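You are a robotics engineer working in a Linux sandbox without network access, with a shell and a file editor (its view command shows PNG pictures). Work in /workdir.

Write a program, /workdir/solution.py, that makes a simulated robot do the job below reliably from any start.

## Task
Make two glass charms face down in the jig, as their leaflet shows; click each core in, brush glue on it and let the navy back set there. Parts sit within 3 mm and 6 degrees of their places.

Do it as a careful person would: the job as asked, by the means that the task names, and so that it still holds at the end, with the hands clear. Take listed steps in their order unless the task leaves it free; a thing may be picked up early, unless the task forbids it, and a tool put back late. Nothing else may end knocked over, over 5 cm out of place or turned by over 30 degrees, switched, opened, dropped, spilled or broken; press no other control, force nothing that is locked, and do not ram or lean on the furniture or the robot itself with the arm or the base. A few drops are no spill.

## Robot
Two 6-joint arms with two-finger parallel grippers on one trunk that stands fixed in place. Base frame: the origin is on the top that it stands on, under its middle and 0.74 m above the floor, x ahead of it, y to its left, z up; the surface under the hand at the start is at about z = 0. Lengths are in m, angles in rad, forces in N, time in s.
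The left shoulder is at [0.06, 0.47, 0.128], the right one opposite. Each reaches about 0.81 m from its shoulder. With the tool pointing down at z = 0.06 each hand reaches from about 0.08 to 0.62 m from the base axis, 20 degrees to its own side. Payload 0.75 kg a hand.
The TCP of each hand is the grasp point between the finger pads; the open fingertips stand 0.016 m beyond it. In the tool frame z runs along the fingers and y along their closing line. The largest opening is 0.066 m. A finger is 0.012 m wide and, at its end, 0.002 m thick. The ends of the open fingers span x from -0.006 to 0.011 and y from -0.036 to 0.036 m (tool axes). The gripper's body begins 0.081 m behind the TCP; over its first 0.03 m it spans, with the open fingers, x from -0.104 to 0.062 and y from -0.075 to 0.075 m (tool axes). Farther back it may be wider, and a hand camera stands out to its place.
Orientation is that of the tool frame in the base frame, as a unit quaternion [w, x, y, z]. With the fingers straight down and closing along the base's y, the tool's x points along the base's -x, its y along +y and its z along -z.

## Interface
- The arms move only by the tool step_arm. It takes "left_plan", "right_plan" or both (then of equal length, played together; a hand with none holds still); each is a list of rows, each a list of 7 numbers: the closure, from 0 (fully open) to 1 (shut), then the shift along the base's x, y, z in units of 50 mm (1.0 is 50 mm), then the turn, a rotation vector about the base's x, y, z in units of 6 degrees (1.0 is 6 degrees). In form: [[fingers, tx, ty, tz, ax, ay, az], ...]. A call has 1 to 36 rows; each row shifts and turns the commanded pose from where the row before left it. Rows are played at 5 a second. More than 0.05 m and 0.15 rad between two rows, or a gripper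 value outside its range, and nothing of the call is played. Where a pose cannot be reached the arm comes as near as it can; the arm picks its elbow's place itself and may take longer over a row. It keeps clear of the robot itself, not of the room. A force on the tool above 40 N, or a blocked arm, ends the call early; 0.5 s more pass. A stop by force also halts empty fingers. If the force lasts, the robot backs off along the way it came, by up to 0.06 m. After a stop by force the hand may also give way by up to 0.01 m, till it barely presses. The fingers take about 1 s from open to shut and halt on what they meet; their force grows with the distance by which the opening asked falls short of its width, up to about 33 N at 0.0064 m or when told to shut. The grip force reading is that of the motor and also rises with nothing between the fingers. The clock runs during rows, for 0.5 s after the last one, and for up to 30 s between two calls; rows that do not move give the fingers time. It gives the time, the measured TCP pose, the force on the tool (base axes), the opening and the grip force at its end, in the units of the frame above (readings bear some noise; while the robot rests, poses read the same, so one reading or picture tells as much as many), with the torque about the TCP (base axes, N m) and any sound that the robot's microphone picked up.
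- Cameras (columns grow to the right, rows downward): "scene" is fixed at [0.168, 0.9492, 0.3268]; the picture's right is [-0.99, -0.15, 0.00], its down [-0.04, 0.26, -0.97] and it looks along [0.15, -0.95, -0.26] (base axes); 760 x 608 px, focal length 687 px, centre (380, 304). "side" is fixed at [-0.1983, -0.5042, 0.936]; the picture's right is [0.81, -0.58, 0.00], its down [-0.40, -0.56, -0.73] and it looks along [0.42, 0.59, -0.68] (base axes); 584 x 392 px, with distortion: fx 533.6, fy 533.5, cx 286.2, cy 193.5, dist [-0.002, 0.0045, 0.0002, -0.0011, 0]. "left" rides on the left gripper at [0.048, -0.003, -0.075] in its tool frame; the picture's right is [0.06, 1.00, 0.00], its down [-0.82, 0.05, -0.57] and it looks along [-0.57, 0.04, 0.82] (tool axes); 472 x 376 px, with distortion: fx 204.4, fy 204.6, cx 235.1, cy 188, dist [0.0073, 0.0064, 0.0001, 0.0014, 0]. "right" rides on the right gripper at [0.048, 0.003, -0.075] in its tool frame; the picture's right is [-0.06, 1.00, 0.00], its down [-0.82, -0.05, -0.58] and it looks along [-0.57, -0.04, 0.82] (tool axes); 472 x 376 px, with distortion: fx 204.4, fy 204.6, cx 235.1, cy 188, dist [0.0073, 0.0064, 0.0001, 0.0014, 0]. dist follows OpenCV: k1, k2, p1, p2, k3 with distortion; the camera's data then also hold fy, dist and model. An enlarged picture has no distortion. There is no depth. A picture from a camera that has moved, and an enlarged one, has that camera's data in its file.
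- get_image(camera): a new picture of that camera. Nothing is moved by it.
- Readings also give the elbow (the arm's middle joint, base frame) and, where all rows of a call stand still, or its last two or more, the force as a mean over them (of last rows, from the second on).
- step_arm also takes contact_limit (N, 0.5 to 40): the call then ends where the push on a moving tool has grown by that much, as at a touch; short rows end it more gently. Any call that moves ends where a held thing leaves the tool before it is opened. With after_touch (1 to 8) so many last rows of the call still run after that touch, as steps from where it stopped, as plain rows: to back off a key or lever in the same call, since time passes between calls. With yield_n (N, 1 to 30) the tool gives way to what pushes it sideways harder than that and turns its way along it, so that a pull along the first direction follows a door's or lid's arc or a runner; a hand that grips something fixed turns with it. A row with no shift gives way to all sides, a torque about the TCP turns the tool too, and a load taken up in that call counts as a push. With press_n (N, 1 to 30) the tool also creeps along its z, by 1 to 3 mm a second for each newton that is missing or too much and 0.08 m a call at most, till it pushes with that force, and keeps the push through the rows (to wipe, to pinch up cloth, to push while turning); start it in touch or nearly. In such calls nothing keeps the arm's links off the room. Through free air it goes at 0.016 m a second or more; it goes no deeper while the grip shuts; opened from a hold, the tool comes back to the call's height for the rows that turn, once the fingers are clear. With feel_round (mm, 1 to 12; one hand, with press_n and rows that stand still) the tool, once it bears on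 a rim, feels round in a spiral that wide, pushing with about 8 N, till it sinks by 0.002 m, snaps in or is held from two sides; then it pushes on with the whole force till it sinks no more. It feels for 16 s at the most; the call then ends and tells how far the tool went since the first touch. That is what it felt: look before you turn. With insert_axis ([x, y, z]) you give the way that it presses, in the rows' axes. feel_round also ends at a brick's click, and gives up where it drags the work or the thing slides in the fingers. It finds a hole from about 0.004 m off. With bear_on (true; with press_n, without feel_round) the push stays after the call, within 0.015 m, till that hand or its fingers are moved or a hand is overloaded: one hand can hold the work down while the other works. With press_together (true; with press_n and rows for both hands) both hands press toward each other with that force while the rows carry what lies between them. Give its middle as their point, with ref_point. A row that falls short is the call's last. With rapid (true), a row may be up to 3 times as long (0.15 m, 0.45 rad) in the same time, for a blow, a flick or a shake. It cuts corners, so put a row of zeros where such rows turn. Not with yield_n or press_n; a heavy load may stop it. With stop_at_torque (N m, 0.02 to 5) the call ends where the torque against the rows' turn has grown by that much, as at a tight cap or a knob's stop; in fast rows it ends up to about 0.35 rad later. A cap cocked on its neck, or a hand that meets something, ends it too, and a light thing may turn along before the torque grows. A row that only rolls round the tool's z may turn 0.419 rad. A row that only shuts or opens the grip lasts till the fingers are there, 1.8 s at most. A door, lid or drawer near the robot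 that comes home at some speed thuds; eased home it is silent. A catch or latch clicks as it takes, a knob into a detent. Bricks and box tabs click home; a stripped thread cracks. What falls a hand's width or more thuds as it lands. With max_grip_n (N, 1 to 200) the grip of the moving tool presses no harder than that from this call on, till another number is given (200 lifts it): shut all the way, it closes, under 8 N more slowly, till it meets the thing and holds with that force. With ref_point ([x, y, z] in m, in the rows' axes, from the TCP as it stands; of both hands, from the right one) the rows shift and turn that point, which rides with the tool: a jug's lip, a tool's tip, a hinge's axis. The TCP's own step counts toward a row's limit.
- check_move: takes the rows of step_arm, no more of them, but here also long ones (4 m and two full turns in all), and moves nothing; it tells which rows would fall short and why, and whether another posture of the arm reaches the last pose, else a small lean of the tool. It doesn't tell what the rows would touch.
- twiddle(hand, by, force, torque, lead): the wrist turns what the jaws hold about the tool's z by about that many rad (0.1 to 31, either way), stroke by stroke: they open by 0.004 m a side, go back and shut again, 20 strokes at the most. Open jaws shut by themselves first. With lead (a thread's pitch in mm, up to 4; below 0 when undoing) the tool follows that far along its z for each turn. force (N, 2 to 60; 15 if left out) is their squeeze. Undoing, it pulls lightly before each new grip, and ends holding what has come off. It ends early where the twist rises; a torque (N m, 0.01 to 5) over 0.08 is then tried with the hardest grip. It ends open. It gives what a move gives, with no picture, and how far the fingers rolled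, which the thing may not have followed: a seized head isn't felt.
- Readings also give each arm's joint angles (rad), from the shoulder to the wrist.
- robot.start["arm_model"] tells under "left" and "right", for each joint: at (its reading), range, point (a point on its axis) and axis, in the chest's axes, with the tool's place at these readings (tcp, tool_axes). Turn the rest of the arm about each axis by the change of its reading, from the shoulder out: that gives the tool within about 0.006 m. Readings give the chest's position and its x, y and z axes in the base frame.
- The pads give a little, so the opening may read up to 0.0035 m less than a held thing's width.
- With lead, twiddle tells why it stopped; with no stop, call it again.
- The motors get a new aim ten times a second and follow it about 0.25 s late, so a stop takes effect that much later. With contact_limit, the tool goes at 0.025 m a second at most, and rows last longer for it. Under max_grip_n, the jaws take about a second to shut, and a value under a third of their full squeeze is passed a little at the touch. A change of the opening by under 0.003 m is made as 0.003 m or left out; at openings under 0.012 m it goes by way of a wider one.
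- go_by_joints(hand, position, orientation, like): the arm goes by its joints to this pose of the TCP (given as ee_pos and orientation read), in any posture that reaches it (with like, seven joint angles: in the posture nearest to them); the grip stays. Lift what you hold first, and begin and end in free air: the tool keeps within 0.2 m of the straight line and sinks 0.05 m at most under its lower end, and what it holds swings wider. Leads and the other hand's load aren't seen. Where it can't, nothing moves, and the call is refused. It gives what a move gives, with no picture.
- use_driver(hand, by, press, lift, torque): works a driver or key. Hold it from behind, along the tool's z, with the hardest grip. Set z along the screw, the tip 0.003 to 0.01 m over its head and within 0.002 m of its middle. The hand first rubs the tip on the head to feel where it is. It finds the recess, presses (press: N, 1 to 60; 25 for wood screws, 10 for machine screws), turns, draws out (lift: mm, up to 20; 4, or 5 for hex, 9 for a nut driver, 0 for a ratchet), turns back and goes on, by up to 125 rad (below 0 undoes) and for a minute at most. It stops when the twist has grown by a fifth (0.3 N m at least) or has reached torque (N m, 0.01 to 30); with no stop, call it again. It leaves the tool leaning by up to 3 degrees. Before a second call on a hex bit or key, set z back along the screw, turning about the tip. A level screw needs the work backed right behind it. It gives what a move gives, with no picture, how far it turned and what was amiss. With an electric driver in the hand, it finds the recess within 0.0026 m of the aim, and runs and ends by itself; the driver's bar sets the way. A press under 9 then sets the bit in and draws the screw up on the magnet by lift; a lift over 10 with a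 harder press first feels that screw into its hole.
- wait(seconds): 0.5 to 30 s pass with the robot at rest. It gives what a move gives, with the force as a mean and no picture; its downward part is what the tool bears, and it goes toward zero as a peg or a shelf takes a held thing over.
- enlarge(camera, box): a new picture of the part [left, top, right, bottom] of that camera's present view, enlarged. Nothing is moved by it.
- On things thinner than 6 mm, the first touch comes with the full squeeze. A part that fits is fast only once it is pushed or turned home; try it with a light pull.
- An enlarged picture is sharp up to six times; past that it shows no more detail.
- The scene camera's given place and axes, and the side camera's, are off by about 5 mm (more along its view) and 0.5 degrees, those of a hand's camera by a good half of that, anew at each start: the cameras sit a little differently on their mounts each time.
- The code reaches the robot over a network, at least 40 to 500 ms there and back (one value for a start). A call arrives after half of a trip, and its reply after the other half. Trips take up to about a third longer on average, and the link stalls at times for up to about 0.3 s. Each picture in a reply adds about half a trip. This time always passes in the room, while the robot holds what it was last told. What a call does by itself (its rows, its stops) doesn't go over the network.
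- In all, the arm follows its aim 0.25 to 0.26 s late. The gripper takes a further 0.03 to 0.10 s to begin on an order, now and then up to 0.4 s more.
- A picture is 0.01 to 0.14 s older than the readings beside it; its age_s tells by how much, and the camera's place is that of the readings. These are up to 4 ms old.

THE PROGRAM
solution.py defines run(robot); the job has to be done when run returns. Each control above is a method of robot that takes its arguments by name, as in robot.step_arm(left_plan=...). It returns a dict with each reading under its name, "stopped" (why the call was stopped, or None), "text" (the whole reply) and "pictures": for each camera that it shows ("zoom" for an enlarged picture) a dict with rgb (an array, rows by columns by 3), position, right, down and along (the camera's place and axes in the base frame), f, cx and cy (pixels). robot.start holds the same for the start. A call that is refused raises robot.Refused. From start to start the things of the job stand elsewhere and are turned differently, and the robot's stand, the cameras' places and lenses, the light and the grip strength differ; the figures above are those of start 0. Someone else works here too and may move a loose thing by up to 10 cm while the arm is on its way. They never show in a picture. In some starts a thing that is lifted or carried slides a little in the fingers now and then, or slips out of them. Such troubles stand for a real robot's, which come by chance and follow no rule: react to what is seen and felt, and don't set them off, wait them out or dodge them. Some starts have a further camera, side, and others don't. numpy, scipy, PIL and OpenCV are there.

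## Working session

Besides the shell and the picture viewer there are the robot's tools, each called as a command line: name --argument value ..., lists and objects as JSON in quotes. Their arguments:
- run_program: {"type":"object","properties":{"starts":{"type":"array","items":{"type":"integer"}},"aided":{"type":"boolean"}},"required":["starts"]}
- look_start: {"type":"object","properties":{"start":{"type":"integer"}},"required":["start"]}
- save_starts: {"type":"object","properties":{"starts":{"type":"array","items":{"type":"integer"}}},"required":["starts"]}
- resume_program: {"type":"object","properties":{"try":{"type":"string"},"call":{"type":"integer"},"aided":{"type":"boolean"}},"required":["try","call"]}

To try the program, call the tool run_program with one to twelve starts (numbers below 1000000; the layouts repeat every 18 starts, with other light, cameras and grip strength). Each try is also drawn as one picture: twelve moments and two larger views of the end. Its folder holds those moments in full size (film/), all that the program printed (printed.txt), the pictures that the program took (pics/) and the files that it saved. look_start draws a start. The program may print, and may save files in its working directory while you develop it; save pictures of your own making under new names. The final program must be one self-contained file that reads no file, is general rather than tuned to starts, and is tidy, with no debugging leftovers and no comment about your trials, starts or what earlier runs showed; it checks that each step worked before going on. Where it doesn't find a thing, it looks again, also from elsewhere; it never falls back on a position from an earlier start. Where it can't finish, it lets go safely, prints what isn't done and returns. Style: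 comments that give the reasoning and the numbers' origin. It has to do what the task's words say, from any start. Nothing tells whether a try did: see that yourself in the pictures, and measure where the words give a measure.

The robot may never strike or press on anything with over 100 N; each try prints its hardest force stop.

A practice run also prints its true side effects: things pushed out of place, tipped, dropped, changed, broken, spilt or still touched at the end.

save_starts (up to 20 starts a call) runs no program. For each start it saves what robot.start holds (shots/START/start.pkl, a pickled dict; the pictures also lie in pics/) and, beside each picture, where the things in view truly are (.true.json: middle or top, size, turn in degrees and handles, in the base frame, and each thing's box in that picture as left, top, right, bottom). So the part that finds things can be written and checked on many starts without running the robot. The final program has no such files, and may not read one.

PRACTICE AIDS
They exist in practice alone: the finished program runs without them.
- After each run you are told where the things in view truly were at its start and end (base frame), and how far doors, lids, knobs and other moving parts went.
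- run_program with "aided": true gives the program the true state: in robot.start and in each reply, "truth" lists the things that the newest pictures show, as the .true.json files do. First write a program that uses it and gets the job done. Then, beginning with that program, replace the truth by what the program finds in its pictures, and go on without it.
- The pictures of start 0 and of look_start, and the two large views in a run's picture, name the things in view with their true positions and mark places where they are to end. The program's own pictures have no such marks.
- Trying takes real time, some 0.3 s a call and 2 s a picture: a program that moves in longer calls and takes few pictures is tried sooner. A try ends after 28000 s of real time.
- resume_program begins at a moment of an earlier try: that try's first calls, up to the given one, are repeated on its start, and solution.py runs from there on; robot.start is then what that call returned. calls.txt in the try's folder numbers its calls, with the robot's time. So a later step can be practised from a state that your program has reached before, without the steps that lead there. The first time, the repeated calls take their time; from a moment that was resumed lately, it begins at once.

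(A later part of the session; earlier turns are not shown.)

```bash
cd /workdir && wc -l src/*.py && cat src/10_core.py
```

```text
  377 src/10_core.py
  177 src/20_shapes.py
  110 src/30_find.py
  144 src/40_arm.py
   79 src/50_room.py
  192 src/60_job.py
  200 src/70_steps.py
 1279 total
import cv2
import numpy as np
from scipy.ndimage import gaussian_filter1d, maximum_filter1d, uniform_filter1d
from scipy.spatial.transform import Rotation

MM = 0.001
DEG = np.pi / 180
X, Y, Z = np.eye(3)


# ---------------------------------------------------------------- geometry

def unit(v):
    v = np.asarray(v, float)
    return v / np.linalg.norm(v, axis=-1, keepdims=True)


def wrap(angle):
    return (angle + np.pi) % (2 * np.pi) - np.pi


def turn(vector):
    """The rotation matrix of a rotation vector."""
    return cv2.Rodrigues(np.array(vector, float))[0]


def turn_between(first, second):
    """The rotation vector, in base axes, that takes one orientation to another."""
    return Rotation.from_matrix(second @ first.T).as_rotvec()


class Pose:
    """A frame: the orientation R and the origin p. `a @ b` chains frames or maps points."""

    def __init__(self, R=np.eye(3), p=(0, 0, 0)):
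        self.R, self.p = R, np.array(p, float)

    def __matmul__(self, other):
        if isinstance(other, Pose):
            return Pose(self.R @ other.R, self.R @ other.p + self.p)
        return np.asarray(other) @ self.R.T + self.p

    def inverse(self):
        return Pose(self.R.T, -self.R.T @ self.p)

    def shifted(self, by):
        return Pose(self.R, self.p + by)

    def nudged(self, x):
        """Shifted by x[:3] and turned about its own origin by x[3:], both in base axes."""
        return Pose(turn(x[3:]) @ self.R, self.p + x[:3])

    @property
    def yaw(self):
        return np.arctan2(self.R[1, 0], self.R[0, 0])

    @property
    def slant(self):
        return np.arccos(np.clip(self.R[2, 2], -1, 1))


def flat(x, y, z, yaw=0.0):
    return Pose(turn(Z * yaw), (x, y, z))


def pointing(yaw, lean):
    """The tool's orientation: fingers down, leaning by `lean` toward the heading `yaw`.

    The closing line stays level, and the hand camera is on the side opposite to `yaw`.
    """
    return turn(Z * yaw) @ turn(-Y * lean) @ np.diag([-1.0, 1, -1])


def least_squares(misfit, sigma, softness, start=None, rounds=5):
    """Gauss-Newton with a prior of width `sigma` about zero.

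    Misfits beyond `softness` count less and less (Cauchy), as they are mostly wrong matches.
    """
    sigma = np.asarray(sigma, float)
    x = np.zeros(len(sigma)) if start is None else start / sigma
    for _ in range(rounds):
        r = misfit(x * sigma)
        J = np.stack([misfit((x + 1e-3 * e) * sigma) - r for e in np.eye(len(x))], 1) / 1e-3
        step = np.zeros(len(x))
        for _ in range(3):
            w = 1 / (1 + ((r + J @ step) / softness) ** 2) / softness ** 2
            H = J.T @ (w[:, None] * J) + np.eye(len(x))
            step = -np.linalg.solve(H, J.T @ (w * r) + x)
        x = x + step
    return x * sigma


class Chain:
    """The six joints of an arm, from robot.start["arm_model"]."""

    def __init__(self, start, hand):
        model, chest = start["arm_model"][hand], np.array(start["chest position"])
        ranges = np.array(model["range"])
        self.used = ranges[:, 1] > ranges[:, 0]
        self.low, self.high = ranges[self.used].T
        self.at = np.array(model["at"])[self.used]
        self.points = np.array(model["point"])[self.used] + chest
        self.axes = unit(np.array(model["axis"])[self.used])
        self.tool = Pose(Rotation.from_matrix(np.array(model["tool_axes"]).T).as_matrix(),
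                         model["tcp"] + chest)

    def links(self, q):
        """The tool's pose, and each joint's axis and point, at the angles q."""
        frame, axes, points = Pose(), [], []
        for axis, point, angle in zip(self.axes, self.points, q - self.at):
            axes.append(frame.R @ axis)
            points.append(frame @ point)
            R = turn(axis * angle)
            frame = frame @ Pose(R, point - R @ point)
        return frame @ self.tool, np.array(axes), np.array(points)

    def forward(self, q):
        return self.links(q)[0]

    def inverse(self, goal, q):
        """The angles near q that put the tool at `goal`, or None if there are none."""
        q = np.array(q, float)
        for _ in range(40):
            tool, axes, points = self.links(q)
            error = np.r_[goal.p - tool.p, turn_between(tool.R, goal.R)]
            if np.abs(error).max() < 1e-6:
                return q
            J = np.vstack([np.cross(axes, tool.p - points).T, axes.T])
            step = np.linalg.solve(J.T @ J + 1e-6 * np.eye(6), J.T @ error)
            q += step / max(1, np.abs(step).max() / 0.3)
        return None

    def refined(self, tool, q):
        """Read angles are rounded more coarsely than the read pose; this makes them agree."""
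        finer = self.inverse(tool, q)
        return q if finer is None else finer


class Model:
    """Where the hand and its camera truly are when the motors read certain angles.

    The readings are wrong by a constant angle at each joint, the arm's foot isn't quite level
    and the camera sits a little off its mount. `errors` holds the camera's shift and turn (6),
    the angles of joints 2 to 6 and the foot's tilt (2). An error of joint 1 would turn
    everything alike, so it doesn't matter.
    """
    # The robot's description gives about 3 mm and 0.3 degrees for the camera, and up to
    # 6 degrees for the hand; most of that arises in the three light wrist joints.
    SPREAD = np.r_[[3 * MM] * 3, [0.4 * DEG] * 3, [0.4 * DEG] * 2, [3 * DEG] * 3, [0.5 * DEG] * 2]

    def __init__(self, start):
        self.chain = Chain(start, "left")
        self.given_mount = self.chain.tool.inverse() @ given_pose(start["pictures"]["left"])
        self.set(np.zeros(len(self.SPREAD)))

    def set(self, errors):
        pivot, tilt = self.chain.points[0], turn([*errors[11:13], 0])
        self.mount = self.given_mount.nudged(errors[:6])
        self.offsets = np.r_[0, errors[6:11]]
        self.foot = Pose(tilt, pivot - tilt @ pivot)

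    def hand(self, q):
        return self.foot @ self.chain.forward(q + self.offsets)

    def camera(self, q):
        return self.hand(q) @ self.mount


def given_pose(picture):
    axes = np.array([picture["right"], picture["down"], picture["along"]]).T
    return Pose(Rotation.from_matrix(axes).as_matrix(), picture["position"])


# ---------------------------------------------------------------- pictures

class View:
    """One picture of the hand camera, with the joint angles and the opening it was taken at."""

    def __init__(self, picture, model, q, gap):
        self.model, self.gap, self.f = model, gap, picture["f"]
        # The given centre counts from the picture's corner, arrays from the first pixel's middle.
        self.centre = np.array([picture["cx"], picture["cy"]]) - 0.5
        rgb = np.asarray(picture["rgb"])
        if "dist" in picture:
            lens = np.array([[self.f, 0, self.centre[0]], [0, self.f, self.centre[1]], [0, 0, 1]])
            given = lens.copy()
            given[1, 1] = picture["fy"]
            rgb = cv2.undistort(rgb, given, np.array(picture["dist"], float), None, lens)
        self.rgb = cv2.GaussianBlur(rgb.astype(np.float32), (0, 0), 0.9)
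        self.size = np.array(rgb.shape[1::-1])
        self.q = model.chain.refined(given_pose(picture) @ model.given_mount.inverse(), q)

    @property
    def camera(self):
        return self.model.camera(self.q)

    @property
    def hand(self):
        return self.model.hand(self.q)

    def pixels(self, camera, points):
        local = (points - camera.p) @ camera.R
        return self.centre + self.f * local[..., :2] / np.maximum(local[..., 2:], 5 * MM)

    def sample(self, uv):
        uv = uv.astype(np.float32)
        return cv2.remap(self.rgb, uv[..., 0], uv[..., 1], cv2.INTER_CUBIC,
                         borderMode=cv2.BORDER_REPLICATE).clip(0, 255)

    def inside(self, uv, margin=8):
        return ((uv > margin) & (uv < self.size - 1 - margin)).all(-1)

    def free(self, uv, margin=1.5 * MM):
        """Which of these pixels lie in the picture and are not behind a finger."""
        free = self.inside(uv)
        for side in (-1, 1):
            corners = self.pixels(self.model.mount, finger_corners(side, self.gap))
            # The finger fills the angle that its three outline edges enclose.
            middle, hidden = (corners[0] + corners[3]) / 2, True
            for a, b in zip(corners[:-1], corners[1:]):
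                across = unit([b[1] - a[1], a[0] - b[0]])
                across *= np.sign((middle - a) @ across)
                hidden = hidden & ((uv - a) @ across > -margin * self.f / 0.1)
            free &= ~hidden
        return free


class Outline:
    """Points on the edges of a thing, in its own frame.

    Each has the edge's direction, a direction across it, and the change of log colour
    expected when crossing that way (zero for any change). Such ratios don't depend on
    exposure or colour cast.
    """

    def __init__(self, points, along, across, change):
        self.columns = [np.broadcast_to(np.array(c, float), np.shape(points))
                        for c in (points, along, across, change)]
        self.points, self.along, self.across, self.change = self.columns

    def __add__(self, other):
        return Outline(*map(np.concatenate, zip(self.columns, other.columns)))

    def __getitem__(self, chosen):
        return Outline(*(column[chosen] for column in self.columns))

    def __len__(self):
        return len(self.points)

    def placed(self, pose):
        return Outline(pose @ self.points, self.along @ pose.R.T, self.across @ pose.R.T, self.change)

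    def facing(self, eye):
        """How much the wall under each point faces the eye, from -1 to 1."""
        return (unit(eye - self.points) * self.across).sum(1)


def spokes(count):
    angles = np.arange(count) * 2 * np.pi / count
    return np.stack([np.cos(angles), np.sin(angles), 0 * angles], 1)


def circle(radius, z, change, count=72):
    out = spokes(count)
    return Outline(radius * out + z * Z, np.cross(Z, out), out, change)


def segment(a, b, across, change, count):
    share = np.linspace(0.1, 0.9, count)[:, None]
    return Outline(a + share * (b - a), unit(b - a), across, change)


class Matches:
    """For each point of an outline, the edge that a picture shows within `reach` pixels."""
    FAINT, CLEAR = 0.05, 0.2     # relative colour changes: grain makes the first, an edge the second

    def __init__(self, view, camera, outline, reach, masked=True):
        uv = view.pixels(camera, outline.points)
        seen = view.free(uv) if masked else view.inside(uv)
        if seen.sum() < 6:
            raise Unseen()
        outline, uv = outline[seen], uv[seen]
        along = unit(view.pixels(camera, outline.points + 1e-4 * outline.along) - uv)
        normals = along[:, ::-1] * [1, -1]
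        across = view.pixels(camera, outline.points + 1e-4 * outline.across) - uv
        normals *= np.where((normals * across).sum(1) < 0, -1, 1)[:, None]
        steps = np.arange(-reach - 1.5, reach + 1.6, 0.5)
        line = uv[:, None] + steps[:, None] * normals[:, None]
        # Averaging along the edge takes out the grain.
        colours = sum(view.sample(line + k * along[:, None]) for k in (-1.5, 0, 1.5)) / 3
        level = uniform_filter1d(colours, 17, axis=1, mode="nearest")[:, 2:-2] + 10
        change = (colours[:, 4:] - colours[:, :-4]) / level
        length = np.linalg.norm(outline.change, axis=1)[:, None]
        score = np.where(length > 0, (change * outline.change[:, None]).sum(2) / (length + 1e-9),
                         0.6 * np.linalg.norm(change, axis=2))
        steps = steps[2:-2]
        peak = (score[:, 1:-1] >= score[:, :-2]) & (score[:, 1:-1] >= score[:, 2:])
        weighed = score[:, 1:-1] * peak * np.exp(-0.5 * (steps[1:-1] / reach) ** 2)
        k, rows = weighed.argmax(1) + 1, np.arange(len(uv))
        before, best, after = (score[rows, k + i] for i in (-1, 0, 1))
        self.found = weighed.max(1) > self.FAINT
        self.shift = self.found * (steps[k] + 0.25 * (before - after) / np.minimum(before - 2 * best + after, -1e-9))
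        self.view, self.points, self.uv, self.normals = view, outline.points, uv, normals
        self.steps, self.profile = steps, np.tanh(score.clip(0) / self.CLEAR)

    def moved(self, camera):
        """How many pixels the points move across their edges with another pose of the camera."""
        return ((self.view.pixels(camera, self.points) - self.uv) * self.normals).sum(1)

    def misfit(self, camera):
        return (self.moved(camera) - self.shift) * self.found

    def votes(self, moved, blur):
        """For each row of point shifts, the sum of the edge strengths that they land on."""
        profile = maximum_filter1d(self.profile, 1 + 2 * int(blur), axis=1)
        profile = np.pad(gaussian_filter1d(profile, blur, axis=1), ((0, 0), (1, 1)))
        at = np.clip(np.round((moved - self.steps[0]) * 2).astype(int) + 1, 0, profile.shape[1] - 1)
        return profile[np.arange(len(profile)), at].sum(1)


class Unseen(Exception):
    """Too little of an outline lies in a picture."""


def spread(across, up, tilt, yaw=0.0):
    """How far off a guess may be: mm sideways and up, degrees of tilt and of turn."""
    return np.array([across * MM, across * MM, up * MM, tilt * DEG, tilt * DEG, yaw * DEG]) + 1e-6


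class Fit:
    """The pose near `guess` at which a thing's outline lies on the edges in the views.

    `outline` gives the edges that are sharp from an eye's place. Many trial poses vote first,
    so that a pattern or a neighbour's edge can't lead astray; least squares then finish.
    `support` is the share of the outline that has an edge at the end.
    """
    TRIALS = np.random.default_rng(0).normal(size=(2500, 6))

    def __init__(self, views, outline, guess, doubt, axes=np.eye(3)):
        self.cameras, self.pose, self.support, self.matches = [v.camera for v in views], guess, 0.0, []
        self.views, self.outline = views, outline
        basis = np.kron(np.eye(2), axes) * doubt
        self.posed = lambda x: guess.nudged(basis @ x)
        try:
            x = self.vote(self.vote(self.vote(np.zeros(6), 1), 0.35), 0.12)
            for reach in (4, 2.5):
                self.match(x, reach)
                x = least_squares(self.misfit, np.ones(6), reach / 4, x, 2)
        except Unseen:
            return
        self.pose = self.posed(x)
        self.on_edge = np.concatenate([m.found for m in self.matches]) & (np.abs(self.misfit(x)) < 1.2)
        self.support = self.on_edge.mean()

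    def eyes(self, x):
        back = self.posed(x).inverse()
        return [back @ camera for camera in self.cameras]

    def match(self, x, reach):
        self.matches = [Matches(view, eye, self.outline(eye.p), reach) for view, eye in zip(self.views, self.eyes(x))]

    def misfit(self, x):
        return np.concatenate([m.misfit(eye) for m, eye in zip(self.matches, self.eyes(x))])

    def vote(self, x, width):
        def slopes():
            ahead = [self.eyes(x + 0.01 * e) for e in np.eye(6)]
            return [np.stack([m.moved(eyes[i]) for eyes in ahead]) / 0.01 for i, m in enumerate(self.matches)]
        self.match(x, 1)
        scatter = width * max(np.linalg.norm(s, axis=0).max() for s in slopes())
        if scatter < 0.7:
            return x
        self.match(x, np.ceil(2.5 * scatter) + 1)
        trials = width * self.TRIALS
        votes = sum(m.votes(trials @ s, max(scatter / 4, 1)) for m, s in zip(self.matches, slopes()))
        votes /= sum(len(m.points) for m in self.matches)
        return x + trials[np.argmax(votes - 0.008 * ((x + trials) ** 2).sum(1))]
```

```bash
cd /workdir && cat src/20_shapes.py src/30_find.py
```

```text
# ---------------------------------------------------------------- shapes
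# Lengths are measured from pictures of the things, in mm.

LIGHTER = np.ones(3)

# A finger's inner face in the tool frame, y counted outward from half the opening: a point
# 25 mm up its back, the two corners of its tip, and a point 25 mm up its front.
FINGER = np.array([[13.4, 13.0, -10.1], [8.6, -0.1, 14.9], [-1.35, -0.1, 15.05], [-10.25, 2.3, -9.95]]) * MM
FINGER_END = 1.8 * MM    # thickness of the tip
PAD_CORNER, PAD_WIDTH = np.array([9.3, 0, 15.8]) * MM, 11 * MM    # the corner on the camera's side

NEST_Y = 40 * MM         # the nests' middles along the jig
NEST_TOP = 20 * MM


def finger_corners(side, gap):
    return (FINGER + Y * gap / 2) * [1, side, 1]


def grip_point(lean, height):
    """The middle of the pads at this height over their lowest corner, in the tool frame."""
    back = min(height / max(np.sin(abs(lean)), 1e-6), PAD_WIDTH) / 2
    up = (height - back * np.sin(abs(lean))) / np.cos(lean)
    return PAD_CORNER - [back if lean >= 0 else PAD_WIDTH - back, 0, up]


def finger_points(gap):
    """Points on the fingers' last 25 mm, in the tool frame."""
    half = gap / 2 / MM
    rings = [(15.8, -1.7, 9.5, 2), (11, -3.5, 10, 4.2), (5, -5.5, 11, 7), (-10, -10.5, 13.5, 13)]
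    return np.array([(x, side * (half + y), z) for z, front, back, thick in rings for side in (-1, 1)
                     for x in np.linspace(front, back, 4) for y in (0, thick)]) * MM


# The gripper's body, with the motor's box and the camera (the robot's description and pictures).
BODY_POINTS = np.array([(x, y, z) for x in np.linspace(-115, 65, 10) for y in np.linspace(-75, 75, 9)
                        for z in (-81, -135)] + [(x, y, z) for x in (-20, 28) for y, z in (
                            (-105, -115), (-60, -45), (0, -45), (60, -45), (105, -115))]) * MM


def finger_outline(gap):
    edges = []
    for side in (-1, 1):
        back, near, far, front = finger_corners(side, gap)
        edges += [segment(near + side * FINGER_END * Y, back, X, LIGHTER, 16),
                  segment(near, far, -side * Y, LIGHTER, 12),
                  segment(far, front, -side * Y, LIGHTER, 16)]
    return sum(edges[1:], edges[0])


def jig_outline(eye, empty=True):
    """The jig's edges that turn away from the eye: there no wall or shadow lies beside them."""
    edges = []
    for side in (-1, 1):
        nest = Pose(p=side * NEST_Y * Y)
        rim = circle(29.8 * MM, 19.5 * MM, -LIGHTER, 90).placed(nest)
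        edges.append(rim[rim.facing(eye) < -0.05])
        if empty:
            hole = circle(16.35 * MM, 20.4 * MM, LIGHTER, 60).placed(nest)
            edges.append(hole[hole.facing(eye) > 0.05])
    corners = np.array([[1, 1, 1], [-1, 1, 1], [-1, -1, 1], [1, -1, 1]]) * [39.9, 79.9, 11.0] * MM
    for a, b in zip(corners, np.roll(corners, -1, 0)):
        edge = segment(a, b, np.cross(unit(b - a), Z), [-0.1, 0.5, 0.8], 24)   # brown to grey
        passing = edge.points + (eye - edge.points) * (NEST_TOP - a[2]) / (eye[2] - a[2])
        clear = np.hypot(passing[:, 0], np.abs(passing[:, 1]) - NEST_Y) > 32 * MM
        edges.append(edge[clear & (edge.facing(eye) < -0.03)])
    return sum(edges[1:], edges[0])


def board_outline(eye):
    """Where a board's green mat meets its wooden border."""
    corners = np.array([[1, 1, 1], [-1, 1, 1], [-1, -1, 1], [1, -1, 1]]) * [103, 65.3, 8] * MM
    edges = [segment(a, b, np.cross(unit(b - a), Z), [1, 0.6, 0.3], 20)
             for a, b in zip(corners, np.roll(corners, -1, 0))]
    return sum(edges[1:], edges[0])


BEZEL_RADIUS, BEZEL_HEIGHT, BEZEL_MOUTH, BEZEL_LIP = np.array([21.5, 7.8, 20.12, 17.2]) * MM
TAB_TOP, DISC_RADIUS = 7.3 * MM, 19 * MM


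def passing(points, eye, z):
    """How far from the z axis the lines of sight to these points cross the height z."""
    at = points + (eye - points) * (z - points[:, 2:]) / (eye[2] - points[:, 2:])
    return np.hypot(at[:, 0], at[:, 1])


def silhouette(eye, radius, low, high, change):
    """Of an upright cylinder: the far half of its top edge and the near half of its foot."""
    top, foot = circle(radius, high, change), circle(radius, low, change)
    return top[top.facing(eye) < 0] + foot[foot.facing(eye) > 0]


def rim_outline(eye):
    """Both edges of a bezel's top. Its frame is under its middle, with x along the tab.

    Polished brass is brighter or darker than its surroundings as the light falls.
    """
    return circle(BEZEL_RADIUS, BEZEL_HEIGHT, 0, 96) + circle(BEZEL_MOUTH, BEZEL_HEIGHT, 0, 96)


def bezel_outline(eye):
    """An empty bezel's top, its foot and the hole through it."""
    foot, lip = circle(BEZEL_RADIUS, 0, 0), circle(BEZEL_LIP, 1.2 * MM, 0)
    return (rim_outline(eye) + foot[passing(foot.points, eye, BEZEL_HEIGHT) > BEZEL_RADIUS + 0.5 * MM]
            + lip[passing(lip.points, eye, BEZEL_HEIGHT) < BEZEL_MOUTH - 0.5 * MM])


# Tones (see `tones`) against the grey table's.
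GREY, BROWN, CORK, GREEN = (0, 0, 0), (-0.5, 0.25, 0.15), (0, 0.25, 0.4), (-0.4, -0.2, 0.15)
WHITE, WOOD, BRASS, BLACK = (0.6, 0, 0), (0.1, 0.15, 0.3), (-0.4, 0.2, 0.5), (-0.8, 0.05, 0.1)


class Disc:
    """A kind of disc, 38 mm across. Its frame is in the middle of its top face."""

    def __init__(self, name, on_board, top, rim, seat, tone, change):
        self.name, self.on_board, self.tone, self.change = name, on_board, tone, change
        # Its top when on its pedestal, its rim's thickness, and its top over the bezel's foot.
        self.top, self.rim, self.seat = top * MM, rim * MM, seat * MM

    def place(self, side):
        return np.array([self.on_board[0] * MM, side * self.on_board[1] * MM, self.top])

    def outline(self, eye):
        return silhouette(eye, DISC_RADIUS, -self.rim, 0, self.change)


GLASS = Disc("glass", (-75, 35), 21, 2, 3.2, (-0.35, 0, 0.15), -LIGHTER)
PICTURE = Disc("picture", (5, -35), 19, 1, 4.2, WHITE, -LIGHTER)
CORE = Disc("core", (5, 35), 21, 3, 7.2, (0.45, 0.07, 0.27), np.array([-1, -0.6, 0]))
BACK = Disc("back", (77, -35), 19, 1, 8.2, (-0.15, 0, -0.03), np.array([0.3, 0.6, -1]))
DISCS = [GLASS, PICTURE, CORE, BACK]
PINS = 24.3 * MM * spokes(8)[1::2]

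# The brush and its holder share a frame while it stands there: on the table under their middle.
BRUSH_ON_BOARD = Pose(p=np.array([71, -35, 0]) * MM)
BRUSH_RADIUS, BRUSH_TIP, BRUSH_TOP, HOLDER_RADIUS, HOLDER_TOP = np.array([8, 14, 122, 17, 44]) * MM


def flanks(eye, low, high):
    """The two straight edges of an upright cylinder or cone; its ends are (radius, height)."""
    angle, half = np.arctan2(eye[1], eye[0]), np.arccos(low[0] / np.hypot(eye[0], eye[1]))
    left, right = (segment(low[0] * out + low[1] * Z, high[0] * out + high[1] * Z, out, 0, 24)
                   for out in (turn(Z * (angle + half)) @ X, turn(Z * (angle - half)) @ X))
    return left + right


def band(eye, radius, z, change):
    """The near half of a ring at which an upright cylinder changes colour, going up."""
    ring = circle(radius, z, change, 48)
    ring = ring[ring.facing(eye) > 0.3]
    return Outline(ring.points, ring.along, Z, change)


def holder_outline(eye):
    foot, top = circle(HOLDER_RADIUS, 8 * MM, [-0.2, 1, 0.8]), circle(HOLDER_RADIUS, HOLDER_TOP, 0)
    sight = unit((top.points - eye)[:, :2])
    beside_brush = np.abs(sight[:, 0] * eye[1] - sight[:, 1] * eye[0]) > BRUSH_RADIUS + 1.5 * MM
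    return (foot[foot.facing(eye) > 0] + top[beside_brush | (top.facing(eye) > 0)]
            + flanks(eye, (HOLDER_RADIUS, 8 * MM), (HOLDER_RADIUS, HOLDER_TOP)))


def standing_brush_outline(eye):
    """The blue handle with its pale label."""
    return (flanks(eye, (8.1 * MM, HOLDER_TOP), (8.1 * MM, BRUSH_TOP))
            + band(eye, 8.15 * MM, 62.1 * MM, [1, 0.6, 0.3]))


def held_brush_outline(eye):
    """Below the fingers: the label's end, the blue handle, the golden ferrule and the grey bristles."""
    bristles, ferrule, neck, shoulder, label = np.array(
        [[3.35, 18.2], [3.45, 25.1], [4.5, 38.1], [7.95, 41.5], [8.05, 62.1]]) * MM
    return (flanks(eye, bristles, ferrule) + flanks(eye, ferrule, neck) + flanks(eye, shoulder, label)
            + band(eye, *ferrule, [0.2, 0, -1]) + band(eye, *neck, [-1, -0.3, 0.7]) + band(eye, *label, [1, 0.6, 0.3]))


# ---------------------------------------------------------------- finding things

def tones(rgb):
    """Log brightness, redness and yellowness: light and colour cast only add to these."""
    r, g, b = np.moveaxis(np.log(np.asarray(rgb, np.float32) + 8), -1, 0)
    return np.stack([(r + g + b) / 3, r - g, g - b], -1)


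class Map:
    """What the views show of the level plane at height z, seen from straight above."""

    def __init__(self, views, z, low, high, step):
        self.low, self.step = np.array(low[:2], float), step
        xs, ys = (np.arange(a, b, step) for a, b in zip(low[:2], high[:2]))
        self.points = np.stack(np.meshgrid(xs, ys, [z], indexing="ij"), -1)[:, :, 0]
        total, weights = 0, 0
        for view in views:
            camera = view.camera
            uv, ray = view.pixels(camera, self.points), camera.p - self.points
            free = view.free(uv) & (ray @ camera.R[:, 2] < 0)
            if not free.any():
                continue
            seen = tones(view.sample(uv))
            # Near and steep views show the plane best.
            weight = free * (ray[..., 2] ** 3 / (ray ** 2).sum(-1) ** 2) ** 4
            seen[..., 0] -= np.median(seen[free][:, 0])   # each picture has its own exposure
            total, weights = total + seen * weight[..., None], weights + weight
        weights = weights + np.zeros(self.points.shape[:2])
        self.seen = weights > 0
        self.tones = (total / np.maximum(weights, 1e-30)[..., None] + np.zeros(3)).astype(np.float32)
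        if self.seen.any():
            self.tones[~self.seen] = np.median(self.tones[self.seen], 0)

    def match(self, drawing, radius, yaws, where=True):
        """The pose at which a drawing fits best, and their correlation there."""
        half = int(radius / self.step) + 1
        line = np.arange(-half, half + 1) * self.step
        grid = np.stack(np.meshgrid(line, line, [0], indexing="ij"), -1)[:, :, 0]
        # Shadows change the brightness, so the colours count more.
        weights = np.float32([0.4, 1, 1])
        image = cv2.copyMakeBorder(self.tones * weights, *[half] * 4, cv2.BORDER_REPLICATE)
        best = (None, -1)
        for yaw in yaws:
            local = grid @ turn(Z * yaw) / MM
            drawn = np.full(grid.shape, np.nan, np.float32)
            for area, tone in drawing(local[..., 0], local[..., 1]):
                drawn[area] = tone
            mask = np.isfinite(drawn[..., 0]).astype(np.float32)
            drawn = np.nan_to_num(drawn - np.nanmean(drawn, (0, 1))) * weights
            sums = cv2.filter2D(np.dstack([image, (image ** 2).sum(-1)]), -1, mask)
            # A small floor under the variance keeps blank stretches from matching by chance.
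            variance = sums[..., 3] - (sums[..., :3] ** 2).sum(-1) / mask.sum() + 0.002 * mask.sum()
            product = sum(cv2.filter2D(image[..., c], -1, drawn[..., c]) for c in range(3))
            score = (product / np.sqrt(variance * (drawn ** 2).sum()))[half:-half, half:-half]
            score = np.where(where & self.seen, score, -1)
            at = np.unravel_index(score.argmax(), score.shape)
            if score[at] > best[1]:
                best = (flat(*self.points[at][:2], 0, yaw), score[at])
        return best


def jig_drawing(x, y):
    nest = np.hypot(x, np.abs(y) - NEST_Y / MM)
    return [((np.abs(x) < 50) & (np.abs(y) < 80), GREY), ((np.abs(x) < 40) & (np.abs(y) < 80), BROWN),
            ((nest > 16.5) & (nest < 30), CORK)]


def board_drawing(side, lying):
    """A board (side 1: the left one) with those of its discs that still lie on it."""
    def drawing(x, y):
        areas = [((np.abs(x) < 113) & (np.abs(y) < 76), GREY), ((np.abs(x) < 107.5) & (np.abs(y) < 70), WOOD),
                 ((np.abs(x) < 102) & (np.abs(y) < 64.5), GREEN),
                 (np.hypot(x - 74, y - side * 38) < 30, np.nan)]      # the sample, or the brush
        for kind in DISCS:
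            place = kind.place(side) / MM
            away = np.hypot(x - place[0], y - place[1])
            areas += [(away < 24, np.nan)] + [(away < 17, kind.tone)] * (kind in lying)
        return areas
    return drawing


def bezel_drawing(x, y):
    away = np.hypot(x, y)
    return [(away < 28, GREY), ((away > 17.25) & (away < 21.5), BRASS)]


def leaflet_drawing(x, y):
    """The foot of the leaflet, which is 0.42 m wide and leans away."""
    return [((np.abs(x) < 16) & (np.abs(y) < 200), GREY), ((x > 0) & (x < 16) & (np.abs(y) < 200), WHITE)]


def find_tab(views, bezel):
    """The bezel's pose with x along its dark tab, and how clearly the tab stands out."""
    # Points down the middle of the stem and the head, and how far beside them the tab ends.
    reach, half = np.array([[23.5, 26, 28.5, 31, 34, 35, 38], [4, 4.5, 5, 5, 7, 7.5, 6.5]]) * MM
    local = np.stack([np.stack([reach, k * half + j * MM, 0 * reach + TAB_TOP], 1)
                      for k, j in ((-1, 0), (0, -1), (0, 1), (1, 0))])
    points = np.stack([bezel @ Pose(turn(Z * a * DEG)) @ local for a in range(360)]).reshape(360, -1, 3)
    total, count = 0, 0
    for view in views:
        uv = view.pixels(view.camera, points)
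        light = tones(view.sample(uv))[..., 0].reshape(360, 4, -1)
        free = view.free(uv).reshape(360, 4, -1).all(1)
        # Darker than both sides: the edge of a shadow or a board is darker than one only.
        darker = np.minimum(light[:, 0], light[:, 3]) - light[:, 1:3].mean(1)
        total, count = total + (darker.clip(0, 0.6) * free).sum(1), count + free.sum(1)
    score = gaussian_filter1d(total / np.maximum(count, 4), 2, mode="wrap")
    return bezel @ Pose(turn(Z * score.argmax() * DEG)), score.max()
```

```bash
cd /workdir && cat src/40_arm.py src/50_room.py
```

```text
# ---------------------------------------------------------------- the arm

class Trouble(Exception):
    """Something went otherwise than planned."""


class Dropped(Trouble):
    """The held thing has left the fingers."""


def read_pose(reply, hand):
    return Pose(Rotation.from_quat(np.roll(reply[hand + "_orientation"], -1)).as_matrix(),
                reply[hand + "_ee_pos"])


class Arm:
    """The left arm. The poses that go in and out are true ones, not the motors' readings."""
    OPEN = 66 * MM
    GRID = 0.1 * MM      # the commanded position is kept to this step, so rows are whole steps

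    def __init__(self, robot):
        self.robot, self.model, self.closure = robot, Model(robot.start), 0.0
        self.chain = self.model.chain
        # What each joint loses when it turns round (rad); a first figure that each lift corrects.
        self.slack = np.array([0, 27, 15, 0, 7, 0]) * 1e-3
        self.take(robot.start)

    def take(self, reply):
        self.reply, self.gap = reply, reply["left_finger_gap"]
        self.force = np.array(reply["left_contact_force"])
        self.q = self.chain.refined(read_pose(reply, "left"),
                                    np.array(reply["left_joint angles"])[self.chain.used])

    @property
    def hand(self):
        return self.model.hand(self.q)

    def angles(self, goal):
        """The readings that belong to a pose with the elbow up, or None if it is out of reach."""
        away = goal.p - self.chain.points[0]
        heading = np.arctan2(away[1], away[0])
        roll = np.arctan2(-goal.R[0, 1], goal.R[1, 1]) - heading
        q = self.chain.inverse(self.model.foot.inverse() @ goal, [-heading, 0.2, 1.5, 0, 1.4, wrap(roll)])
        if q is None:
            return None
        q = wrap(q - self.model.offsets)
        return q if (q > self.chain.low + 0.08).all() and (q < self.chain.high - 0.08).all() else None

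    def play(self, poses, turning=True, **options):
        """Rows that lead from the first of these commanded poses through the others."""
        places = np.round(np.array([pose.p - poses[0].p for pose in poses]) / self.GRID) * self.GRID
        rows = [[self.closure, *(shift / (50 * MM)), *(turning * turn_between(a.R, b.R) / (6 * DEG))]
                for shift, a, b in zip(np.diff(places, axis=0), poses, poses[1:])]
        for first in range(0, len(rows), 36):
            self.take(self.robot.step_arm(left_plan=np.array(rows[first:first + 36]).tolist(), **options))
            if "left the tool" in (self.reply["stopped"] or ""):
                raise Dropped("the held thing has left the fingers")
            if self.reply["stopped"]:
                return False
        return True

    def shift(self, *legs, **options):
        """Moves without turning; each leg is a shift and the number of rows for it."""
        steps = [np.zeros(3)] + [np.asarray(by) / rows for by, rows in legs for _ in range(rows)]
        return self.play([Pose(p=p) for p in np.cumsum(steps, 0)], False, **options)

    def follow(self, way):
        """Goes through these joint angles, in rows of 30 mm and 0.12 rad at most."""
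        poses = [self.chain.forward(way[0])]
        for a, b in zip(way, way[1:]):
            fine = [self.chain.forward(q) for q in np.linspace(a, b, 9)]
            length = sum(max(np.linalg.norm(v.p - u.p) / 0.03, np.linalg.norm(turn_between(u.R, v.R)) / 0.12)
                         for u, v in zip(fine, fine[1:]))
            poses += [self.chain.forward(q) for q in np.linspace(a, b, int(length) + 2)[1:]]
        if not self.play(poses):
            raise Trouble("the arm was stopped on its way: " + str(self.reply["stopped"]))

    def open(self, gap=OPEN, rows=3):
        self.closure = 1 - gap / self.OPEN
        self.shift((np.zeros(3), rows))

    def shut(self, force):
        self.closure = 1.0
        self.shift((np.zeros(3), 1), max_grip_n=force)

    def look(self, point=None, width=None):
        """A picture: the whole of it, or so wide a stretch around a point."""
        if point is None:
            reply = self.robot.get_image(camera="left")
        else:
            whole = self.robot.start["pictures"]["left"]
            size = np.array(np.shape(whole["rgb"])[1::-1], float)
            local = self.model.camera(self.q).inverse() @ point
            box = size * np.clip(whole["f"] * width / local[2] / size[1], 1 / 6, 1)
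            middle = [whole["cx"], whole["cy"]] + whole["f"] * local[:2] / local[2]
            corner = np.clip(middle - box / 2, 0, size - box)
            reply = self.robot.enlarge(camera="left", box=np.r_[corner, corner + box].tolist())
        return View(next(iter(reply["pictures"].values())), self.model, self.q, self.gap)

    def come_down(self, by):
        """Shifts by this much, ending in a slow, slanted descent.

        The joints stick anywhere within some millimetres of their command. Coming from the
        same side each time, with every joint still moving, they stop within about 0.4 mm.
        """
        sideways = unit(np.cross(Z, self.hand.p - self.chain.points[0]))
        run_up = 20 * MM * Z + 7 * MM * sideways
        last = 3 * MM * unit(run_up)
        if not self.shift((by + run_up, 2), (last - run_up, 3), (-last, 12), (np.zeros(3), 3)):
            raise Trouble("the hand met something: " + str(self.reply["stopped"]))

    def settle(self, point, place, within, tries=7):
        """Brings a point of the hand down to a place; returns by how much it still misses."""
        for attempt in range(tries):
            miss = place - self.hand @ point
            if attempt and np.linalg.norm(miss / within) < 1 + 0.1 * attempt:
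                break
            # Later misses are mostly scatter, so they are only partly made up for.
            self.come_down(miss * (1 if attempt < 2 else 0.6))
        return place - self.hand @ point

    def rise(self, by):
        """Goes straight up after a descent.

        Left alone, the wrist would start before the stickier shoulder and elbow and drag the
        fingertips 5 mm sideways. So each joint's slack is taken up first, the shoulder's
        with a little to spare: by itself it lifts nearly straight.
        """
        start, q = self.chain.forward(self.q), self.q
        way = [q]
        for height in np.linspace(0, by, 2 + int(by / (6 * MM)))[1:]:
            step = self.chain.inverse(start.shifted(height * Z), way[-1])
            if step is None:
                break
            way.append(step)
        sense = np.sign(way[-1] - q)
        slack = sense * (self.slack + [0, 0.004, 0, 0, 0, 0])
        way = [q, q + slack / 2] + [step + slack for step in way]
        if not self.play([self.chain.forward(step) for step in way]):
            raise Trouble("the hand was held back: " + str(self.reply["stopped"]))
        lost = np.clip((way[-1] - self.q) * sense, self.slack / 2, self.slack * 1.5)
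        self.slack += 0.3 * (lost - self.slack)


# ---------------------------------------------------------------- knowing the room

# Places and leans of the tool from which the hand camera sees the whole work top.
SURVEY = [(0.28, 0.08, 0.24, 0), (0.17, 0.10, 0.25, 0), (0.19, 0.30, 0.25, 0),
          (0.30, 0.36, 0.25, 0), (0.39, 0.33, 0.25, 10), (0.35, 0.10, 0.25, 15)]
TOP_LOW, TOP_HIGH = (0.02, -0.24), (0.62, 0.62)
# Looks at the jig: headings and leans that turn each wrist joint over a wide range, and distances
# from which it fills the picture. The close ones come last, when the errors are roughly known.
JIG_LOOKS = [(0, -15, 0.21), (-90, -20, 0.21), (-140, 5, 0.21), (-170, -20, 0.19), (-100, 10, 0.21),
             (-45, -25, 0.19), (5, 10, 0.21), (50, -20, 0.19), (90, 0, 0.19), (20, -5, 0.16),
             (-50, 10, 0.18), (-70, -5, 0.15)]


class Block:
    """Something standing on the table: a rectangle with a rounded border, up to a height."""

    def __init__(self, pose, half, radius, top):
        self.back, self.half, self.radius, self.top = pose.inverse(), np.array(half) * MM, radius * MM, top * MM

    def distance(self, points):
        local = self.back @ points
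        beside = np.linalg.norm((np.abs(local[..., :2]) - self.half).clip(0), axis=-1) - self.radius
        return np.maximum(beside, local[..., 2] - self.top)


class Slope:
    """The leaflets, which stand in a row and lean back by 32 degrees."""

    def __init__(self, foot):
        self.foot, self.out = foot.p, foot.R @ [-np.cos(32 * DEG), 0, np.sin(32 * DEG)]

    def distance(self, points):
        return (points - self.foot) @ self.out


def clearance(obstacles, points):
    return min(obstacle.distance(points).min() for obstacle in obstacles)


class Calibration:
    """Learns the arm's errors, and where the jig and the boards lie, from their edges in pictures."""

    def __init__(self, model):
        self.model, self.x = model, np.zeros(len(Model.SPREAD))
        self.first, self.edges, self.fingers = [], [], []

    def add_thing(self, guess):
        self.first.append(guess)
        self.x = np.r_[self.x, 0, 0, 0]
        return len(self.first) - 1

    def pose(self, thing, x=None):
        along, across, yaw = (self.x if x is None else x)[len(Model.SPREAD):].reshape(-1, 3)[thing]
        return self.first[thing].nudged(np.array([along, across, 0, 0, 0, yaw]))

    def misfit(self, x):
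        self.model.set(x)
        # The arm's own scatter blurs the things' edges, but not the fingers'.
        return np.concatenate([m.misfit(self.pose(thing, x).inverse() @ m.view.camera) / 3
                               for thing, m in self.edges] + [m.misfit(self.model.mount) for m in self.fingers])

    def adjust(self, softness, rounds=3):
        """Fits all edges so far; returns their median misfit."""
        sigma = np.r_[Model.SPREAD, [0.03, 0.03, 0.1] * len(self.first)]
        self.x = least_squares(self.misfit, sigma, softness, self.x, rounds)
        return np.median(np.abs(self.misfit(self.x)))

    def add_view(self, thing, view, outline, guess, doubt):
        fit = Fit([view], outline, guess, doubt)
        if fit.support > 0.6:
            self.edges.append((thing, fit.matches[0]))
        return fit.support > 0.6

    def add_fingers(self, view):
        for reach in (16, 8, 4, 2.5):
            self.fingers = [Matches(view, self.model.mount, finger_outline(view.gap), reach, masked=False)]
            self.adjust(reach / 4, 2)
```

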